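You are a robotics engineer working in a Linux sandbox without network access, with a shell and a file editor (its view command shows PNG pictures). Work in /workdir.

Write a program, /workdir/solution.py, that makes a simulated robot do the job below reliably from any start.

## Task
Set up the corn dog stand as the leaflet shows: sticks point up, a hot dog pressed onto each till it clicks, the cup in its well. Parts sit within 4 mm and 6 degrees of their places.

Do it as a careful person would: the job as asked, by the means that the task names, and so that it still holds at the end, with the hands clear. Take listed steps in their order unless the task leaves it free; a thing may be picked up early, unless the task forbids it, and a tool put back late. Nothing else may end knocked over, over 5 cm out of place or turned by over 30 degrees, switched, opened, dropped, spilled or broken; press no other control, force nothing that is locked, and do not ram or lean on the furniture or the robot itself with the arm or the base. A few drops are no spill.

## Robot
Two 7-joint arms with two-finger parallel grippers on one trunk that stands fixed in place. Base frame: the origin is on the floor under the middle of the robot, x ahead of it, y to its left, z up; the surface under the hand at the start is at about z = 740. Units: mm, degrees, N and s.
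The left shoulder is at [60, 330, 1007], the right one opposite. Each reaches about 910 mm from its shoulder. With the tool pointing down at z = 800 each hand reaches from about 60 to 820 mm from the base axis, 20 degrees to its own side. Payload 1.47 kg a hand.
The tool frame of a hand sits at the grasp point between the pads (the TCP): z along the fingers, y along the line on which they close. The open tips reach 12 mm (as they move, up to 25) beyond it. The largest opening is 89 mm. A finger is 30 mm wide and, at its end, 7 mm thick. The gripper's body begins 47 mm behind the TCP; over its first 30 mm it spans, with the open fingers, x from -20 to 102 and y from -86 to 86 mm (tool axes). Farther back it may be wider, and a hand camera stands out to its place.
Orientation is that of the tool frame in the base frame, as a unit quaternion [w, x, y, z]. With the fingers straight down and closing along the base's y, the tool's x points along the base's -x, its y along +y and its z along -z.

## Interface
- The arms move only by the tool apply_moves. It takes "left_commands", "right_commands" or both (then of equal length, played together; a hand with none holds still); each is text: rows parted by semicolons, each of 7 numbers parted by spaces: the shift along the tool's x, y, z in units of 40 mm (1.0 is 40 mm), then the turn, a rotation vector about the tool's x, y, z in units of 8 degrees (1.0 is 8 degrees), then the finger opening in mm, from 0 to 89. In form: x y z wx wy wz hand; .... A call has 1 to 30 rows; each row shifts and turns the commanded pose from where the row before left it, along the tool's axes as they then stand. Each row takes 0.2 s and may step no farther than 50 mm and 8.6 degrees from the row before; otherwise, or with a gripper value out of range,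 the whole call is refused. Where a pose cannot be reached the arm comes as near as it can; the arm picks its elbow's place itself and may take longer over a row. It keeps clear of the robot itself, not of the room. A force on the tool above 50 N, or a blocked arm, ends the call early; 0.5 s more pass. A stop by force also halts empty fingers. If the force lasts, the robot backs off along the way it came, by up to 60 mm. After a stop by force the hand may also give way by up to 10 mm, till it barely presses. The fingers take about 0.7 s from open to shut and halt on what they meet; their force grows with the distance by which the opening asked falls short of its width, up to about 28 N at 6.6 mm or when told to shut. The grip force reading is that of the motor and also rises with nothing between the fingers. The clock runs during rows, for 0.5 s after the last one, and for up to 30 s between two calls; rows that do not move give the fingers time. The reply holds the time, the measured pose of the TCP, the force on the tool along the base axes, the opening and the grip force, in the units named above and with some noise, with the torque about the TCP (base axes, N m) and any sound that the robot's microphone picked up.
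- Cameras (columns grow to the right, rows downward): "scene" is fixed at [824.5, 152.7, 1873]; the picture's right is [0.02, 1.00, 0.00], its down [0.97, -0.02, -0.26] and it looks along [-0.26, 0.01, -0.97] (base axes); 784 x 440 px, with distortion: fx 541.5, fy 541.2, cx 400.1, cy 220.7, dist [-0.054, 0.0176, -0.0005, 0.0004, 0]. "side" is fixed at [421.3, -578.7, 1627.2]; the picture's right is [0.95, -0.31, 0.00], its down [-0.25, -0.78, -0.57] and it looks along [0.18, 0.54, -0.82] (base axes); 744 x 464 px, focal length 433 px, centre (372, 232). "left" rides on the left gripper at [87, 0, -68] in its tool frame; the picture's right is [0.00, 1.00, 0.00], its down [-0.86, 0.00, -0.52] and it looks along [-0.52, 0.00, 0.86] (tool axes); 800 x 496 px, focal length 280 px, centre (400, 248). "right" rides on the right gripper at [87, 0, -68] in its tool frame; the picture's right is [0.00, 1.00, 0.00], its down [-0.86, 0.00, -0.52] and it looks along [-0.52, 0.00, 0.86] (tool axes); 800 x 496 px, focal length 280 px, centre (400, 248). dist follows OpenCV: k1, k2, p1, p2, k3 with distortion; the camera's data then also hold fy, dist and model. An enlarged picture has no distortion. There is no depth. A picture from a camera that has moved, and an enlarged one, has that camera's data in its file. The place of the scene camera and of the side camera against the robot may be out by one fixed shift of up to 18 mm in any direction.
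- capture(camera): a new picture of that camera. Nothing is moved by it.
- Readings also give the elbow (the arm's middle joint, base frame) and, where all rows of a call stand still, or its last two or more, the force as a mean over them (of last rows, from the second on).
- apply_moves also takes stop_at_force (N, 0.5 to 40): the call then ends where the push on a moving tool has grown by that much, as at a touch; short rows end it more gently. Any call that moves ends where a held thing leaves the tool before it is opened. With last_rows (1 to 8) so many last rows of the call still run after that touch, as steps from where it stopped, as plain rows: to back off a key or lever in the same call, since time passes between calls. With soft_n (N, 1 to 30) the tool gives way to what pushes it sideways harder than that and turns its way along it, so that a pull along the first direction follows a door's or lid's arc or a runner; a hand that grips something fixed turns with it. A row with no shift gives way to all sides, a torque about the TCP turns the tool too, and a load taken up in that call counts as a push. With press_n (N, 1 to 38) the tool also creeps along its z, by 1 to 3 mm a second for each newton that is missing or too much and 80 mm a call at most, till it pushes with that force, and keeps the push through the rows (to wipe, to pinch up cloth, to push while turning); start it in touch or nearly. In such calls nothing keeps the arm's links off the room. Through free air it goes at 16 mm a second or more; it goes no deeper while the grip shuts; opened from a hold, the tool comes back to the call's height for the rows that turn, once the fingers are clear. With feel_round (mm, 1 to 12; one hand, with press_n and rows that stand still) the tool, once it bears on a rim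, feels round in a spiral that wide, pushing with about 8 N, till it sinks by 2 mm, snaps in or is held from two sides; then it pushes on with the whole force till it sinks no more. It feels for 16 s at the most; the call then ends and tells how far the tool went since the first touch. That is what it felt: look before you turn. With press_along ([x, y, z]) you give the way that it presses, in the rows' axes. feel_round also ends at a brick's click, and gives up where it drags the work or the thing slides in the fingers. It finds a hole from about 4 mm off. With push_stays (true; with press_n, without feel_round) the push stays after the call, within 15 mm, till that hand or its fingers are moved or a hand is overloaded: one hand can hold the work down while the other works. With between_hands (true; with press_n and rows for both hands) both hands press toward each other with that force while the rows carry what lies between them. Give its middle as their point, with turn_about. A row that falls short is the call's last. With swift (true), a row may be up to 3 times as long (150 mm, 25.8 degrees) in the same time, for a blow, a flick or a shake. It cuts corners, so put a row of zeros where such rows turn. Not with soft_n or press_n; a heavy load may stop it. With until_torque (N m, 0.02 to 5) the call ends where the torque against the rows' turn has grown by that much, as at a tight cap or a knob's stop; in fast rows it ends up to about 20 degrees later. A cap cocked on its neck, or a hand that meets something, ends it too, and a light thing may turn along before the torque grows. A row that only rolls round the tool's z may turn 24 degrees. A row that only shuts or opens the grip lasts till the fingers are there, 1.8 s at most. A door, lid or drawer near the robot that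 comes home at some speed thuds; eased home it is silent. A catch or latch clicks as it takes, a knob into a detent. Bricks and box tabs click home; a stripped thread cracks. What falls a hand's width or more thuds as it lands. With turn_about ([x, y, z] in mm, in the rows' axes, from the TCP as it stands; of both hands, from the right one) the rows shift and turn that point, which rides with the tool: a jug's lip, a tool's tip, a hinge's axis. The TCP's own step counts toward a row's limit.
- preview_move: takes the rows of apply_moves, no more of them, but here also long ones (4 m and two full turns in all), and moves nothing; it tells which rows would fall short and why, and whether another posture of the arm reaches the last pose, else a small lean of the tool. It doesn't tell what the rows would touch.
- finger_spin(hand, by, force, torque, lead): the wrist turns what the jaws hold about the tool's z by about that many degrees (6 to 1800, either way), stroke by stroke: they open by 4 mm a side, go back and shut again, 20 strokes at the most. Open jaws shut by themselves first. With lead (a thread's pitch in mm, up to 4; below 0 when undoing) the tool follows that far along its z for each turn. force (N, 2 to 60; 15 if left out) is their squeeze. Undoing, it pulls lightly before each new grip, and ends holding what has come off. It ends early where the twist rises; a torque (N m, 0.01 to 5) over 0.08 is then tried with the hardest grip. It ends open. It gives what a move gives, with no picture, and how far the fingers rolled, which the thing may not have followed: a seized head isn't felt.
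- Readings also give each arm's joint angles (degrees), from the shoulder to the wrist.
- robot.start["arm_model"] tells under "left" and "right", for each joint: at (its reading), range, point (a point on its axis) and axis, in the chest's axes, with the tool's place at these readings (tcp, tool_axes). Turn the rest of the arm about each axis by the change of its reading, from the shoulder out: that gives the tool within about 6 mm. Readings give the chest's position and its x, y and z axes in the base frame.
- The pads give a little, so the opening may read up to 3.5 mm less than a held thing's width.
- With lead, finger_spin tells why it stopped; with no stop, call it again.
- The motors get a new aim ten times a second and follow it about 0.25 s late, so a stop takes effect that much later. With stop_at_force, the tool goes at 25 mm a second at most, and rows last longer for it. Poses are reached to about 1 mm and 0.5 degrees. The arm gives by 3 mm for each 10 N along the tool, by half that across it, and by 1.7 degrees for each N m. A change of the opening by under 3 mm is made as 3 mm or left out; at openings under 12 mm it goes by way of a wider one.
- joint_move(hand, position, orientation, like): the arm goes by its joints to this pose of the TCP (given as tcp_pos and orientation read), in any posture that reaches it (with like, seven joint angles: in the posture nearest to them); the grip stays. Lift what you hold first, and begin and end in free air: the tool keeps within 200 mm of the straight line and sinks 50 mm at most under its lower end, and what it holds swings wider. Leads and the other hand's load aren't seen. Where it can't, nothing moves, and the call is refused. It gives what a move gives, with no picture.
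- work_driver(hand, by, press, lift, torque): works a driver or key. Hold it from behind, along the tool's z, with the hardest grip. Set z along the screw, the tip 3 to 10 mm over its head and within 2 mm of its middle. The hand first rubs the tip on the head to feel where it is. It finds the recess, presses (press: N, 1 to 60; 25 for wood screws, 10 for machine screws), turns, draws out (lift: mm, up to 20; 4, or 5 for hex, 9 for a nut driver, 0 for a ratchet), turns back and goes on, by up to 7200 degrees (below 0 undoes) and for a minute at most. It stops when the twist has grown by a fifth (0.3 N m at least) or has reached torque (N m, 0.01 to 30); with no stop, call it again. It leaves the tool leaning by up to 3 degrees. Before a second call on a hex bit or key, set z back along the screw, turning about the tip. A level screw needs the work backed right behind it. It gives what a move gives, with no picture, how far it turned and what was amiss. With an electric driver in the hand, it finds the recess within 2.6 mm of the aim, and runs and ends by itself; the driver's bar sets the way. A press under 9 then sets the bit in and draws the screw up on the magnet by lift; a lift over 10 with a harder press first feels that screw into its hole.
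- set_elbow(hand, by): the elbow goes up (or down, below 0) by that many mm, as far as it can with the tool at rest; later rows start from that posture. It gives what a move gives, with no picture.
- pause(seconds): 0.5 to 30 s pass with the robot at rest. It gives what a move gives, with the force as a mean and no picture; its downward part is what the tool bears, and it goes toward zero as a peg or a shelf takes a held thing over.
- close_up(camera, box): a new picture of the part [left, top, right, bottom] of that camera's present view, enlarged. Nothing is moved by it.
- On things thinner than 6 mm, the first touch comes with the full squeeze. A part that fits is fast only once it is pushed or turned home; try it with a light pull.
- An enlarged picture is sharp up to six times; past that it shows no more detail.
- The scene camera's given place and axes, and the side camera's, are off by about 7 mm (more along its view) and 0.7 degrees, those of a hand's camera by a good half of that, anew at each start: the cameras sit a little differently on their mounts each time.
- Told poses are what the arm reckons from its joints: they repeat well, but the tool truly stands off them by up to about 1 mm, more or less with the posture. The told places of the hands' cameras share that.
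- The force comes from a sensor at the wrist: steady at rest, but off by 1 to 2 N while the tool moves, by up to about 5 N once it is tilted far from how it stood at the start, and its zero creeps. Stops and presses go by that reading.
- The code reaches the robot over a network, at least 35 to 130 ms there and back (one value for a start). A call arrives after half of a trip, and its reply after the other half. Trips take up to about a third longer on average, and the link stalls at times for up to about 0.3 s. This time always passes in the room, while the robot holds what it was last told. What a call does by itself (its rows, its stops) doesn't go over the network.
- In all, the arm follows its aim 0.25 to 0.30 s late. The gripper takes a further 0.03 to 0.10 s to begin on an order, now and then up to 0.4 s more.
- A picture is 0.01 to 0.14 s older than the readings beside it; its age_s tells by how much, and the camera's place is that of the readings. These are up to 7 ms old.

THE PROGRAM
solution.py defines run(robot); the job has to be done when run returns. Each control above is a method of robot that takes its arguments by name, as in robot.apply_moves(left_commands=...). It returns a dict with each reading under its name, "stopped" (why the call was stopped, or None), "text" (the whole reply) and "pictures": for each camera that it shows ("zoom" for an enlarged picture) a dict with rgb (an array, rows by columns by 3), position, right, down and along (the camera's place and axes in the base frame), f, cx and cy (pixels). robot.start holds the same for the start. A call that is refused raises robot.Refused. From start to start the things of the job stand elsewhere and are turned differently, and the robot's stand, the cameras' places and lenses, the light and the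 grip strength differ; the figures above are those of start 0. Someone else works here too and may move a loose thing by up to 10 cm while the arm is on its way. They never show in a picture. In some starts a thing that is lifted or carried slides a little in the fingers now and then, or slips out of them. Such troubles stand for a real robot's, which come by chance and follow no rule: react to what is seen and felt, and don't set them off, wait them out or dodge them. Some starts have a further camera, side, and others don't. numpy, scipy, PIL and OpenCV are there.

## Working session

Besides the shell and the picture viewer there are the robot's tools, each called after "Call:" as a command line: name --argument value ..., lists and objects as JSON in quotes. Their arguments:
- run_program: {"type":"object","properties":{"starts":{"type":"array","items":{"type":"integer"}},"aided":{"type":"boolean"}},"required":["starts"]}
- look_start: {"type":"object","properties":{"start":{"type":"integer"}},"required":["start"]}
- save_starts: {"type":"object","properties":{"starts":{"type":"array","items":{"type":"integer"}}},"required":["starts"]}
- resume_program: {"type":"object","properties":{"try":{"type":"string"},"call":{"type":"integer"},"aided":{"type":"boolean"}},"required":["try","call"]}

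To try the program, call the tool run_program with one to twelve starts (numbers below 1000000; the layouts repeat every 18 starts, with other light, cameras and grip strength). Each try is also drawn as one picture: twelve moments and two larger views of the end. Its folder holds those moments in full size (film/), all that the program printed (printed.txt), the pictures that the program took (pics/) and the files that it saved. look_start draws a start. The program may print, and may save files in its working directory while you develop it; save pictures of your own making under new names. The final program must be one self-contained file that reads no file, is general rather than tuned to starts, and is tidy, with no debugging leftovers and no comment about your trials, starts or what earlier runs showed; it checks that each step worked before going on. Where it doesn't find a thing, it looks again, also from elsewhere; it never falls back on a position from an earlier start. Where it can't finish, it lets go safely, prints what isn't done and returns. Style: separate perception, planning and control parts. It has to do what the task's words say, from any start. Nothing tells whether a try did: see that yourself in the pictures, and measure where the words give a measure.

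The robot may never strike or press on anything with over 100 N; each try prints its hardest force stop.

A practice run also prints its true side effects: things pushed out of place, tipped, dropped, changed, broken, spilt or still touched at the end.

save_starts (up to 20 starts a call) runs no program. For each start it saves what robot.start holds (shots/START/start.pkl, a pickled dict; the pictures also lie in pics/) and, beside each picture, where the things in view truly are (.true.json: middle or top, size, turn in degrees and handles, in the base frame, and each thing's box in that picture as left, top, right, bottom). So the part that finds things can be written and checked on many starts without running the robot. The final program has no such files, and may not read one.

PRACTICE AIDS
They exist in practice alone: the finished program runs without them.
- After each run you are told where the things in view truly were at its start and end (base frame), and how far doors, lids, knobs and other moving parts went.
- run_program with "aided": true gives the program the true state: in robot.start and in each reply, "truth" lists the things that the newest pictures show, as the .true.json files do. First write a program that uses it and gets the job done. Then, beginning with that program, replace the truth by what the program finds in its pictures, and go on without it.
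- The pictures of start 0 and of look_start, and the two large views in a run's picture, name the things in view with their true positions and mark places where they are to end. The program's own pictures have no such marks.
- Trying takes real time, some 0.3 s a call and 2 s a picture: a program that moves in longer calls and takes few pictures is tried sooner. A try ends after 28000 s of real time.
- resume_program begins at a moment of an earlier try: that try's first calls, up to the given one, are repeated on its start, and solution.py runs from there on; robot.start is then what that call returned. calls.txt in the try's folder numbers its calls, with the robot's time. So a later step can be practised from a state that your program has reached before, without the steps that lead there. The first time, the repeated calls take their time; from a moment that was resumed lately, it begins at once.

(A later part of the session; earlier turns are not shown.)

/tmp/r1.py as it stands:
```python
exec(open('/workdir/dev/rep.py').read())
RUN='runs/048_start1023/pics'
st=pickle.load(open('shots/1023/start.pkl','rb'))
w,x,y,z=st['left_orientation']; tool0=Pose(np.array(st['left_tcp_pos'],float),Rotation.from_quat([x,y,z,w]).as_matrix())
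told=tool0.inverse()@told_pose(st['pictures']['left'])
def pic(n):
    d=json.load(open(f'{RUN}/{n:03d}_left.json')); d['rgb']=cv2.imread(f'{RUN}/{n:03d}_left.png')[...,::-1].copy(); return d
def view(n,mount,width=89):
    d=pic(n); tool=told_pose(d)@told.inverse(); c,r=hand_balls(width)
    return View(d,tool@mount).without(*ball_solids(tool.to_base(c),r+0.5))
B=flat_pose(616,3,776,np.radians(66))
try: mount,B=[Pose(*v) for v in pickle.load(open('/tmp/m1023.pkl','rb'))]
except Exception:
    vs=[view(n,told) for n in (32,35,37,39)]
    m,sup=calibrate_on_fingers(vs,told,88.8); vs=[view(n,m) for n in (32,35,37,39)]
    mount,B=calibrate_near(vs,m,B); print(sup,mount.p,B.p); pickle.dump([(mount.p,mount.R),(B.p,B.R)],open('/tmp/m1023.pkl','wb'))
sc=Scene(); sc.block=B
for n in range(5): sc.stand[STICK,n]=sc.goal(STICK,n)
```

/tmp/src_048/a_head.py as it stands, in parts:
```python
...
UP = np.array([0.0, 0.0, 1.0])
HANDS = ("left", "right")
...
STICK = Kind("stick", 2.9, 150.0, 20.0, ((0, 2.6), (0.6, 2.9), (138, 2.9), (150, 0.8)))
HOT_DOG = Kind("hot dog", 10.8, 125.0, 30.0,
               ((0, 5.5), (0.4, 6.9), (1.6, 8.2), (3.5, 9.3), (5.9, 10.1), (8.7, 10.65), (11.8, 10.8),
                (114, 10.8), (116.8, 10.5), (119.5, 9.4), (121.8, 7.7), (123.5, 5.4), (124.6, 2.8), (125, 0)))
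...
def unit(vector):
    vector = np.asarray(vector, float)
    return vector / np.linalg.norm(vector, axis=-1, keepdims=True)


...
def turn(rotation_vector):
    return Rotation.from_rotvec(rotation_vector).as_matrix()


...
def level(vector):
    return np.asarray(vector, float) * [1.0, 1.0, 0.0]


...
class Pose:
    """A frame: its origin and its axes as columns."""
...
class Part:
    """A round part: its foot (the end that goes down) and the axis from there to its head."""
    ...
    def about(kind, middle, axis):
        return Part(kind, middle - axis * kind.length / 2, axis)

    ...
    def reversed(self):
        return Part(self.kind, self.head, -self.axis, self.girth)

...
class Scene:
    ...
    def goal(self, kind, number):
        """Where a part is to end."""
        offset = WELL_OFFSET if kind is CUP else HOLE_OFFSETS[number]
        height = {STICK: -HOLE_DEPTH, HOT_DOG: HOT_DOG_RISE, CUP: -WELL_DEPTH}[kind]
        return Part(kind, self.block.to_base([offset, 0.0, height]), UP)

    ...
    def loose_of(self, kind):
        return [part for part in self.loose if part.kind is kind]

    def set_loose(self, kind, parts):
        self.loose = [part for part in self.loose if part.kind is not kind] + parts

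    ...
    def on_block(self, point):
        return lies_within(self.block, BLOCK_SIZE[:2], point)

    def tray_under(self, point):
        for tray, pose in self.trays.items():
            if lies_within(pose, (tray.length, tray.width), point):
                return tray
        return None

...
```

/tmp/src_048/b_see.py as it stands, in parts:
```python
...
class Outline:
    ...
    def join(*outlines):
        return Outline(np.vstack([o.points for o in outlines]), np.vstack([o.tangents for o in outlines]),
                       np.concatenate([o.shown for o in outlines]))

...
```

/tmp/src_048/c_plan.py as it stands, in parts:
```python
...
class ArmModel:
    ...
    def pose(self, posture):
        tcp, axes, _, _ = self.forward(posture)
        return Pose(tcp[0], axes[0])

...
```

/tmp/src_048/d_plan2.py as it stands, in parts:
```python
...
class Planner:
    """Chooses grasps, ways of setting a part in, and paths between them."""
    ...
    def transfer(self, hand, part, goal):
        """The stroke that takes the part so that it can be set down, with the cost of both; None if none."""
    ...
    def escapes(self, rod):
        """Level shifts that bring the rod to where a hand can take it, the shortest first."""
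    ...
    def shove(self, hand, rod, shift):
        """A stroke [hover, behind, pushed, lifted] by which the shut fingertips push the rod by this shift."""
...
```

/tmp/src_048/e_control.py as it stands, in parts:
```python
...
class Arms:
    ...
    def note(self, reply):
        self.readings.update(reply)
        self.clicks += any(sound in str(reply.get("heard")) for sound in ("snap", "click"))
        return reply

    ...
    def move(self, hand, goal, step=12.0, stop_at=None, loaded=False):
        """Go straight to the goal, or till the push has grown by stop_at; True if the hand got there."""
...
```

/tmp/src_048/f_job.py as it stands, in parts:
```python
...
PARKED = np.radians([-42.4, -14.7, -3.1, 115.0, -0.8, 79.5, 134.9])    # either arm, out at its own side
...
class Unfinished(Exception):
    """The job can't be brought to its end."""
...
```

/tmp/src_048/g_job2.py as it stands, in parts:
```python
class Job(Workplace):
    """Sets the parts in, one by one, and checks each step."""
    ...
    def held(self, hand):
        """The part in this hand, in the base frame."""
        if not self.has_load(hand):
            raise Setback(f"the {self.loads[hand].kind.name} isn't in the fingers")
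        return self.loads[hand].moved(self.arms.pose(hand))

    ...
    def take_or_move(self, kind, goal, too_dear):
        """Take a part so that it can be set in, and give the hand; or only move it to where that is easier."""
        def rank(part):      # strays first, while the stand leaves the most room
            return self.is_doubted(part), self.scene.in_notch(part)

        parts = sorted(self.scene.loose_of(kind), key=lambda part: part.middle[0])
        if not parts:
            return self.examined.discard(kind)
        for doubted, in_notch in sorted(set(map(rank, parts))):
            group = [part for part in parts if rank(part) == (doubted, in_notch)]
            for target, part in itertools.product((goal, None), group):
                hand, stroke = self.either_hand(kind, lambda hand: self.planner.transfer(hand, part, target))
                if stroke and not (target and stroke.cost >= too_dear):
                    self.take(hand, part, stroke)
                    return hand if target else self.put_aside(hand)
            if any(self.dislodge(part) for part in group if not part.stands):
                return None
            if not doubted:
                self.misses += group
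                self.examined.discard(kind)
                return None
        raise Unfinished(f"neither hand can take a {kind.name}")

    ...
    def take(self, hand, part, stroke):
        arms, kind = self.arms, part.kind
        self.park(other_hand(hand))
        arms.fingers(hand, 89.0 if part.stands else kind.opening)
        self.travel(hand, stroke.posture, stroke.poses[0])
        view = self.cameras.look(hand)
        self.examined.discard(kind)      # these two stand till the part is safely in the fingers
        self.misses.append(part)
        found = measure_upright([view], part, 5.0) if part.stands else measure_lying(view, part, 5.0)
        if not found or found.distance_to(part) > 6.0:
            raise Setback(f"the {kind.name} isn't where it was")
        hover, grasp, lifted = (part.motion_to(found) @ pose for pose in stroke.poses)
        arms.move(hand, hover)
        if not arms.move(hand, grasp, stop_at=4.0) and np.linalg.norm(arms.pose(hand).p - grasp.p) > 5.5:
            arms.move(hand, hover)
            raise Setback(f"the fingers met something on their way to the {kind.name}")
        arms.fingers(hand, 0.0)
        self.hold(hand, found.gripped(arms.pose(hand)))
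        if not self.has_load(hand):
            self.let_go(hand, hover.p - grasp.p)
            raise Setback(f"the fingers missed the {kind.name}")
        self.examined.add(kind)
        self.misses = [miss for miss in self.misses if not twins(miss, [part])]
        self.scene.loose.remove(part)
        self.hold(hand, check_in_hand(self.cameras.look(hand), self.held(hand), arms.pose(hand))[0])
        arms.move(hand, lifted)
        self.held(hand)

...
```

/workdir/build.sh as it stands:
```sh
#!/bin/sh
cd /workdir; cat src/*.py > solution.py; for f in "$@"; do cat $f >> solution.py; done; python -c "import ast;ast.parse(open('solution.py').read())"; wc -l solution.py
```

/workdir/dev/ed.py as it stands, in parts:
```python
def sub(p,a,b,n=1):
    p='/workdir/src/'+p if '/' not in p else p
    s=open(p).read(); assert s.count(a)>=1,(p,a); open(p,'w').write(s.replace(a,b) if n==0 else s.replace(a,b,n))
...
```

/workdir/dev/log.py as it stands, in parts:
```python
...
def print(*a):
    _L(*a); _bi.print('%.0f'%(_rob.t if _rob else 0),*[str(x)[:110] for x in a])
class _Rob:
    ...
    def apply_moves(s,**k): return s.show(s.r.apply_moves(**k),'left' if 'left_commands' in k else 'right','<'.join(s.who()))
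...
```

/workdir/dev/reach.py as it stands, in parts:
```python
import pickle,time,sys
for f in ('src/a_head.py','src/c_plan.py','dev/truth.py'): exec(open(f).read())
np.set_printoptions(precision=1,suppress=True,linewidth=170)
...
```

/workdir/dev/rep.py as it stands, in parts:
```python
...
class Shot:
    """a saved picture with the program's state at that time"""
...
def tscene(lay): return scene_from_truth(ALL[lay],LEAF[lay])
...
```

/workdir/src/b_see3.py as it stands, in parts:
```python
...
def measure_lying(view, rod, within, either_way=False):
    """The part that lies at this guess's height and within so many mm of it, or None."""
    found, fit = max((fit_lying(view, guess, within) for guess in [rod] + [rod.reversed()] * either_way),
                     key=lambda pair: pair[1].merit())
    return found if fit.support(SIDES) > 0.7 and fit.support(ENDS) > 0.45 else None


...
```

```bash
cd /workdir; sed -n 255,505p src/d_plan2.py
```

```text
    def _directions(self, step=10):
        """Level ways for the fingers to face, so many degrees apart."""
        return [self.scene.block.R @ heading(yaw) for yaw in np.radians(np.arange(0, 360, step))]

    def take_options(self, part, faced, lean, distances):
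        """Ways to take a lying part, leaning toward the foot of faced: (cost, [hover, grasp, lifted], load)."""
        obstacles, itself, kind = Obstacles(self.scene, without=[part]), Obstacles.of_part(part), part.kind
        down = unit(part.axis * part.axis[2] - UP)
        side = np.cross(part.axis, down)
        tip = finger_reach(kind.opening)
        overlaps = np.array([13.5, 12.0, 10.5, 9.0, 7.5, 6.0] + [4.5, 3.0, 1.8] * bool(lean == 0))
        corner = 15.0 * np.sin(lean) - 3.5 * (np.sin(lean) + np.cos(lean) - 1)
        depths = tip - (overlaps - corner) / np.cos(lean)
        options = []
        for roll in np.radians([0, -8, 8, -16, 16, -24, 24, -32, 32, -40, 40]):
            approach = np.cos(roll) * down + np.sin(roll) * side
            for preference, distance in enumerate(distances):
                poses = [grasp_pose(faced, approach, lean, distance, depth) for depth in depths]
                gaps = obstacles.hand_clearance(poses, kind.opening)
                fitting = np.flatnonzero((gaps >= np.minimum(2.4, 0.35 * overlaps)) & (depths < tip + 1))
                if not len(fitting):
                    continue
                grasp, overlap = poses[fitting[0]], overlaps[fitting[0]]
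                if itself.hand_clearance([grasp], kind.opening)[0] < 2.0:
                    continue
                hover, lifted = grasp.shifted(-self.HOVER * approach), grasp.shifted(self.LIFT * UP)
                way_in = obstacles.hand_clearance(between(grasp, hover, 6), kind.opening)
                way_out = obstacles.hand_clearance(between(grasp, lifted, 6), 2 * kind.radius)
                if min(way_in.min(), way_out.min()) < min(way_in[0], 2.0) - 0.1:
                    continue
                room = min(way_in[3:].min(), way_out[3:].min())
                cost = (0.15 * preference + 3.0 * roll ** 2 + 5.0 * shortfall(overlap, 13.0) ** 2
                        + 3.0 * shortfall(room, 16.0))
                felt = grasp.shifted(self.TOUCH_DOWN * approach * (overlap < 4.0))
                options.append((float(cost), [hover, felt, lifted], part.moved(grasp.inverse())))
        return options

    def upright_options(self, part, lean):
        """Ways to take a standing cup or hot dog, with the fingers wide open."""
        obstacles, options = Obstacles(self.scene, without=[part]), []
        distance, depth = GRIP_DISTANCES[part.kind][0], 2.0 if part.kind is CUP else 12.0
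        for yaw in np.radians(np.arange(0, 360, 15)):
            grasp = grasp_pose(part, heading(yaw), lean, distance, depth)
            hover, lifted = grasp.shifted(self.HOVER * UP), grasp.shifted(self.LIFT * UP)
            room = obstacles.hand_clearance(between(grasp, hover, 3), 89.0).min()
            if room > 4.0:
                options.append((3.0 * shortfall(room, 25.0), [hover, grasp, lifted], part.moved(grasp.inverse())))
        return options

    def seat_options(self, load, goal, obstacles):
        """Ways to lower the held part onto its goal: (cost, [near, above, seated, away], load)."""
        kind, block, options = load.kind, self.scene.block, []
        for direction in self._directions(4 if kind is CUP else 10):
            seated = pose_for(load, goal, direction)
            above = seated.shifted((ENGAGEMENT[kind] + 20.0) * UP)
            away = seated.shifted(self.BACK_OFF * (UP if kind is CUP else unit(0.35 * UP - direction)))
            room = min(obstacles.hand_clearance(between(seated, above, 4), 2 * kind.radius).min(),
                       obstacles.hand_clearance(between(seated, away, 4), kind.opening).min())
            if room < 1.5:
                continue
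            left = np.cross(UP, direction)
            hidden_by_row = kind is HOT_DOG and abs(direction @ block.R[:, 1]) < 0.3
            for lean, back, aside in PEEKS[kind]:
                pitch = max(np.radians(lean) - lean_of(load), 0.0)
                shift = np.copysign(aside, left @ (block.p - goal.foot)) * left - back * direction
                near = Pose(above.p + shift + SLIDE[kind] * UP, turn(pitch * left) @ above.R)
                way_in = obstacles.hand_clearance(between(above, near, 4), 2 * kind.radius, load)
                if way_in.min() > min(room, 10.0, way_in[0]) - 1.0:
                    cost = cramped(room) + 0.7 * hidden_by_row + 0.3 * pitch
                    options.append((cost, [near, above, seated, away], load))
        return options

    def surely_table(self):
        """The outline round the things on the table."""
        scene = self.scene
        corners = [box_solid(pose, [tray.length, tray.width, 0.0]) for tray, pose in scene.trays.items()]
        corners += [box_solid(scene.block, BLOCK_SIZE), box_solid(scene.leaflet, [0.0, LEAFLET_WIDTH, 0.0])]
        return cv2.convexHull(np.vstack(corners)[:, :2].astype(np.float32))

    def free_spots(self, obstacles):
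        """Places for the cup between the other things, near the robot's middle: (cost, place)."""
        scene, surely_table, spots = self.scene, self.surely_table(), []
        for spot in at_height(TABLE_GRID[::10, ::10].reshape(-1, 2), scene.table_z):
            if cv2.pointPolygonTest(surely_table, tuple(spot[:2]), True) > CUP.radius + 5.0:
                room = obstacles.distances(spot + np.outer([5.0, 70.0, 130.0], UP)).min()
                if room > CUP.radius + 20.0:
                    cost = np.linalg.norm(spot[:2] - [520.0, 0.0]) / 150 + 2.0 * shortfall(room, 110.0)
                    spots.append((float(cost), spot))
        return sorted(spots, key=lambda spot: spot[0])[:4]

    def spot_options(self, load, obstacles):
        """Ways to stand the held cup on a free spot, or else to lay it there with its mouth toward the robot."""
        options = []
        for extra, spot in self.free_spots(obstacles):
            found = self.seat_options(load, Part(CUP, spot, UP), obstacles)
            for axis in map(heading, np.radians([120, 150, 180, 210, 240])):
                goal = Part.about(CUP, spot + CUP.radius * UP, axis)
                if obstacles.distances(part_balls(goal)[0]).min() > CUP.radius + 15.0:
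                    found += self.lay_options(load, goal, obstacles, 6.0 + 2.0 * axis[0])
            options += [(cost + extra, poses, load) for cost, poses, _ in found]
        return options

    def notch_options(self, load, obstacles):
        """Ways to lay the held rod into a free notch of its tray."""
        options = []
        for goal in self.scene.notches(load.kind):
            if all(np.linalg.norm(other.at(np.linspace(0, other.kind.length, 16))[:, None] - part_balls(goal)[0],
                                  axis=2).min() > 25.0 for other in obstacles.parts):
                options += self.lay_options(load, goal, obstacles) + self.lay_options(load, goal.reversed(), obstacles)
        return options

    def lay_options(self, load, goal, obstacles, cost=0.0):
        """The way, if there is one, to let go of the held part at this goal or just over it."""
        for drop in (0.0, 3.0, 6.0, 10.0, 15.0):
            down = pose_for(load, goal, -UP).shifted(drop * UP)
            above = down.shifted(self.LIFT * UP)
            if obstacles.hand_clearance(between(down, above, 6), load.kind.opening).min() > 0.5:
                return [(cost + drop / 4, [above, above, down, above], load)]
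        return []

    # ---- freeing a rod that can't be taken where it lies ---------------------------

    def escapes(self, rod):
        """Level shifts that bring the rod to where a hand can take it, the shortest first."""
        scene, obstacles = self.scene, Obstacles(self.scene, without=[rod])
        along, (centres, radii) = unit(level(rod.axis)), part_balls(rod)
        ways = [sign * way for way in (np.cross(UP, along), along) for sign in (1, -1)]
        nearest = min(rod.middle[0], self.surely_table()[:, 0, 0].min() + 15.0)      # to the table's edge
        for length, way in itertools.product((25.0, 50.0, 85.0, 120.0, 155.0, 200.0, 260.0), ways):
            swept = centres + np.multiply.outer(np.linspace(0.0, length, 20), way)[:, None]
            gaps = obstacles.clearance(swept, radii)
            moved = Part(rod.kind, rod.foot + length * way, rod.axis)
            if gaps.min() < min(gaps[0], 0.0) - 1.5 or moved.middle[0] < nearest:
                continue
            if gaps[-1] > 3.0:      # nothing bears it there
                height = scene.resting_height(rod.kind, moved.middle)
                moved = Part(rod.kind, level(moved.foot) + height * UP, along)
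            then = replace(scene, loose=[moved if part is rod else part for part in scene.loose])
            if any(Planner(then, self.models, self.posture_of).transfer(hand, moved, None) for hand in HANDS):
                yield length * way

    def shove(self, hand, rod, shift):
        """A stroke [hover, behind, pushed, lifted] by which the shut fingertips push the rod by this shift."""
        obstacles, around_rod = Obstacles(self.scene, without=[rod]), Obstacles.of_part(rod)
        way, (centres, radii), radius, options = unit(shift), hand_balls(0.0), rod.kind.radius, []
        contact = rod.middle - np.round(way @ rod.axis) * rod.axis * rod.kind.length / 2
        sideways, tips_z = np.cross(UP, way), contact[2] - min(radius - 1.0, 6.0)
        for tilt, yaw, roll in SHOVE_TURNS:
            axes = turn(UP * (bearing(way) + yaw)) @ turn([0.0, np.pi - tilt, 0.0]) @ turn(UP * roll)
            bottoms = centres @ axes[2] - radii
            edge = centres[bottoms < bottoms.min() + 0.8 * radius] @ axes.T
            centred = Pose(level(contact - edge.mean(0)) + (tips_z - bottoms.min()) * UP, axes)
            half = np.ptp(edge @ sideways) / 2 + 2.0
            for aside in half * np.array([0.0, 0.5, -0.5, 0.8, -0.8, 1.0, -1.0]):
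                tries = [centred.shifted(aside * sideways - back * way) for back in np.arange(0.0, 46.0, 3.0)]
                behind = tries[np.argmax(around_rod.hand_clearance(tries, 0.0) > 3.0)]
                pushed = behind.shifted(shift + 4.0 * way)
                hover, lifted = behind.shifted(-self.HOVER * axes[:, 2]), pushed.shifted(-self.HOVER * axes[:, 2])
                course = between(hover, behind, 4) + between(behind, pushed, 8) + between(pushed, lifted, 4)
                if (behind is not tries[0]
                        and obstacles.hand_clearance([pose.shifted(2.0 * UP) for pose in course], 0.0).min() > 1.2):
                    options.append((tilt + abs(aside / half) + 2.0 / half, [hover, behind, pushed, lifted], None))
                    break
        return self.best_stroke(hand, options, obstacles)

    # ---- paths --------------------------------------------------------------------

    def way_out(self, hand, pose, posture, opening, load):
        """The stroke straight out of a tight place; None if the hand has room there, or no such way."""
        obstacles, back, strokes = Obstacles(self.scene), -pose.R[:, 2], []
        room = obstacles.hand_clearance([pose], opening, load)[0]
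        if room > TRANSIT_CLEARANCE / 2:
            return None
        for direction in [UP, back, unit(UP + back), *(unit(UP + heading(yaw)) for yaw in np.arange(8) * np.pi / 4)]:
            poses = between(pose, pose.shifted(210.0 * direction), 36)
            gaps = obstacles.hand_clearance(poses, opening, load)
            end = np.argmax(gaps > 2 * TRANSIT_CLEARANCE)
            postures, reached = self.models[hand].solve(poses[end].p, pose.R, posture)
            if end and reached[0] and gaps[:end].min() > min(room, 3.0) - 0.5:
                strokes.append(Stroke(end, [poses[end]], postures[0]))
        return min(strokes, key=lambda stroke: stroke.cost, default=None)

    def path(self, hand, goal, opening, load=None):
        """Postures through which the arm gets to the goal posture in the clear; None if none."""
        model, start = self.models[hand], self.posture_of(hand)
        obstacles = Obstacles(self.scene)
        nodes = [start, goal, *self._detours(model, start), *self._detours(model, goal)]
        nodes += self._detours(model, (start + goal) / 2)
        nodes = np.array(nodes)
        room = np.minimum(self._gaps(hand, nodes, obstacles, opening, load), TRANSIT_CLEARANCE + 4)
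        usable = [i for i in range(len(nodes)) if i < 2 or room[i] > TRANSIT_CLEARANCE]
        lengths = np.linalg.norm(nodes[:, None] - nodes, axis=2) + 0.4
        routes = [[0, 1]] + [[0, i, 1] for i in usable[2:]]
        routes += [[0, i, j, 1] for i in usable[2:] for j in usable[2:] if i != j]
        routes.sort(key=lambda route: sum(lengths[i, j] for i, j in zip(route, route[1:])))
        verdicts = {}
        for route in routes:
            legs = list(zip(route, route[1:]))
            if not all(verdicts.get(leg, True) for leg in legs):
                continue
            for i, j in legs:
                if (i, j) not in verdicts:
                    verdicts[i, j] = self._leg_is_clear(hand, nodes[i], nodes[j], room[i], room[j],
                                                        obstacles, opening, load)
                if not verdicts[i, j]:
                    break
            else:
                return [step for i, j in legs for step in self._short_legs(model, nodes[i], nodes[j], load)]
        return None

    @staticmethod
    def _detours(model, posture):
        """Postures that hold the tool higher, or drawn back, from where this one holds it."""
        pose = model.pose(posture)
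        back, home = -pose.R[:, 2], unit((model.points[0] - pose.p) * [1, 1, 0])
        shifts = np.array([60 * UP, 130 * UP, 210 * UP, 300 * UP, 80 * back, 80 * back + 110 * UP,
                           120 * home + 120 * UP, 200 * home + 240 * UP])
        found, reached = model.solve(pose.p + shifts, pose.R, np.tile(posture, (len(shifts), 1)))
        return list(found[reached])

    def _gaps(self, hand, postures, obstacles, opening, load):
        tcp, axes, _, _ = self.models[hand].forward(postures)
        poses = [Pose(p, R) for p, R in zip(tcp, axes)]
        return np.minimum(obstacles.hand_clearance(poses, opening, load),
                          self._body_clearance(hand, postures, obstacles, opening, load))

    def _leg_is_clear(self, hand, start, end, start_room, end_room, obstacles, opening, load):
        count = int(np.abs(end - start).sum() / np.radians(2.5)) + 4
        postures = np.linspace(start, end, count)
        tcp = self.models[hand].forward(postures)[0]
        from_start = np.linalg.norm(tcp - tcp[0], axis=1)
        from_end = np.linalg.norm(tcp - tcp[-1], axis=1)
        wanted = TRANSIT_CLEARANCE + 0.1 * np.minimum(from_start, from_end).clip(0, 150)
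        for room, distance in ((start_room, from_start), (end_room, from_end)):     # less round a tight end
            wanted = np.minimum(wanted, room - 2.0 - 0.15 * max(room, 0.0) + 0.1 * (distance - 25.0).clip(0))
        return all((self._gaps(hand, postures[part], obstacles, opening, load) >= wanted[part]).all()
                   for part in (slice(None, None, 6), slice(None)))

    def _short_legs(self, model, start, end, load):
        """Split a leg until the tool keeps near the direct way, as a joint move asks."""
        tcp, axes, _, _ = model.forward(np.linspace(start, end, 21))
        bulge = np.linalg.norm(tcp - np.linspace(tcp[0], tcp[-1], 21), axis=1).max()
        sag = min(tcp[0, 2], tcp[-1, 2]) - tcp[:, 2].min()
        turns = Rotation.from_matrix(axes[0].T @ axes)
        direct = Rotation.from_rotvec(np.linspace(np.zeros(3), turns[-1].as_rotvec(), 21))
        wobble = (direct.inv() * turns).magnitude().max()
        if bulge < 140.0 and sag < 30.0 and (load is None or wobble < np.radians(4.5)):
            return [end]
        middle = (start + end) / 2
        return self._short_legs(model, start, middle, load) + self._short_legs(model, middle, end, load)
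```

```bash
cd /workdir; python - <<'E'
exec(open('dev/ed.py').read())
sub('src/a_head.py','''    def tray_under(self, point):
''','''    def blends_in(self, part):
        """Is it a stick that lies on the block? Wood on wood, it is faint, and its ends can't be told apart."""
        return part.kind is STICK and self.on_block(part.middle)

    def tray_under(self, point):
''')
sub('src/g_job2.py','''            for target, part in itertools.product((goal, None), group):
                hand, stroke''','''            for target, part in itertools.product((goal, None), group):
                if target and self.scene.blends_in(part):
                    continue
                hand, stroke''')
sub('src/g_job2.py','''measure_lying(view, part, 5.0)
        if not found or''','''measure_lying(view, part, 5.0)
        if self.scene.blends_in(part):      # the fingers will tell whether it is there
            found = found or part
        if not found or''')
E
cat > dev/blockdrop.py <<'E'


# ---- development: let sticks fall over the block; stop once the sticks are in ----
_brng=[]; _bcount=[0]
_near=Job.bring_near
def _bn(self,hand,number):
    out=_near(self,hand,number)
    if not _brng: _brng.append(np.random.default_rng(2+int(_rob.start['pictures']['scene']['rgb'].sum())%100000))
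    r=_brng[0]
    if self.loads[hand].kind is STICK:
        _bcount[0]+=1
        if _bcount[0] in (1,3,5,8):
            tool=self.arms.pose(hand); b=self.scene.block; st=self.held(hand)
            way=b.R[:,0]*np.sign(b.R[:,0]@(b.p-st.foot)+1e-3) if _bcount[0]<4 else b.R[:,0]*r.choice([-1,1])
            way=turn(UP*r.normal(0,0.12))@way; side=np.cross(UP,way)
            R=turn(side*np.radians(16)); foot=level(self.scene.goal(STICK,number).foot)+r.choice([-1,1])*r.uniform(14,26)*side+(b.p[2]+12)*UP
            to=Pose(foot+R@(tool.p-st.foot),R@tool.R)
            self.arms.move(hand,to,stop_at=4.0)
            rows=';'.join('0 0 %.2f 0 0 0 %.0f'%o for o in ((0,40),(0,40),(-0.5,40),(-0.5,40),(0,40),(0,40),(0,0),(0,0),(0,0),(0,0),(0,0)))
            _L('!! DROP',self.held(hand).middle); self.arms.note(_rob.apply_moves(**{hand+'_commands':rows})); self.arms.aim[hand]=self.arms.pose(hand); self.held(hand)
    return out
Job.bring_near=_bn
_fill=Job.fill_place
def _fp(self,kind):
    if kind is HOT_DOG: raise Unfinished('DEV: sticks are in')
    return _fill(self,kind)
Job.fill_place=_fp
E
cat > /tmp/r7.py <<'E'
exec(open('/tmp/r1.py').read())
s=Shot('047_start144',40); models=s.arms.models
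sc=tscene(1023%18); sc.loose=[p for p in sc.loose if p.kind is not STICK]
for n in range(5): sc.stand[STICK,n]=sc.goal(STICK,n)
for mid,ax in (([641,97,778.9],[2.5,-57,0]),([637,16,778.9],[-2.5,-57,0])):
    p=Part.about(STICK,np.array(mid),unit(np.array(ax,float))); sc.loose.append(p)
    pl=Planner(sc,models,lambda h:PARKED)
    for h in HANDS:
        t=time.time(); st=pl.transfer(h,p,None); print(mid,h,st and (st.cost,st.poses[1].p,st.poses[1].R[:,2]),time.time()-t)
    sc.loose.remove(p)
bad=0
for lay in range(18):
    sc=tscene(lay); sticks=sc.loose_of(STICK); out=[]
    for k,n in ((0,0),(5,3),(2,5)):
        p=sticks[k].reversed(); sc.set_loose(STICK,[p]); pl=Planner(sc,models,lambda h:PARKED)
        st=pl.transfer('left',p,sc.goal(STICK,n)) or pl.transfer('right',p,sc.goal(STICK,n)); out.append(st and round(st.cost,1))
    print(lay,out,flush=True)
E
OMP_NUM_THREADS=1 timeout 300 python /tmp/r7.py
```

```text
[641, 97, 778.9] left (np.float64(4.330468892278964), array([641. ,  97. , 798.6]), array([ 0.,  0., -1.])) 1.3157212734222412
[641, 97, 778.9] right None 1.1126582622528076
[637, 16, 778.9] left None 0.8885838985443115
[637, 16, 778.9] right None 0.9297764301300049
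0 [np.float64(1.3), np.float64(3.5), np.float64(1.6)]
1 [np.float64(1.2), np.float64(3.7), np.float64(1.8)]
2 [np.float64(1.1), np.float64(1.2), np.float64(1.2)]
3 [np.float64(1.3), np.float64(1.6), np.float64(1.3)]
4 [np.float64(1.2), np.float64(3.0), np.float64(1.4)]
5 [np.float64(1.2), np.float64(1.3), np.float64(1.2)]
6 [np.float64(1.2), np.float64(2.6), np.float64(1.3)]
7 [np.float64(1.4), np.float64(4.8), np.float64(1.9)]
8 [np.float64(1.4), np.float64(1.4), np.float64(1.4)]
9 [np.float64(1.0), np.float64(1.2), np.float64(1.1)]
10 [np.float64(1.4), np.float64(1.4), np.float64(1.3)]
11 [np.float64(1.1), np.float64(1.3), np.float64(1.3)]
12 [np.float64(1.3), np.float64(1.3), np.float64(1.3)]
13 [np.float64(1.2), np.float64(1.4), np.float64(1.2)]
14 [np.float64(1.2), np.float64(4.8), np.float64(1.5)]
15 [np.float64(1.3), np.float64(2.8), np.float64(1.3)]
16 [np.float64(1.1), np.float64(1.3), np.float64(1.2)]
17 [np.float64(1.0), np.float64(1.2), np.float64(1.2)]
```

```bash
cd /workdir; cat > /tmp/r8.py <<'E'
exec(open('/tmp/r1.py').read())
s=Shot('047_start144',40); models=s.arms.models
sc=tscene(1023%18); sc.loose=[p for p in sc.loose if p.kind is not STICK]
for n in range(5): sc.stand[STICK,n]=sc.goal(STICK,n)
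p=Part.about(STICK,np.array([637,16,778.9]),unit(np.array([-2.5,-57,0.]))); sc.loose.append(p)
pl=Planner(sc,models,lambda h:PARKED); t=time.time()
for sh in pl.escapes(p):
    sts=[pl.shove(h,p,sh) for h in HANDS]
    print(sh,[st and st.cost for st in sts],time.time()-t)
    if any(sts): break
E
OMP_NUM_THREADS=1 timeout 200 python /tmp/r8.py; ./build.sh dev/log.py dev/blockdrop.py
```

```text
[25.  -1.1  0. ] [None, None] 9.195834398269653
[ 1.1 25.  -0. ] [None, np.float64(0.7272941079510208)] 19.53640651702881
2957 solution.py
```

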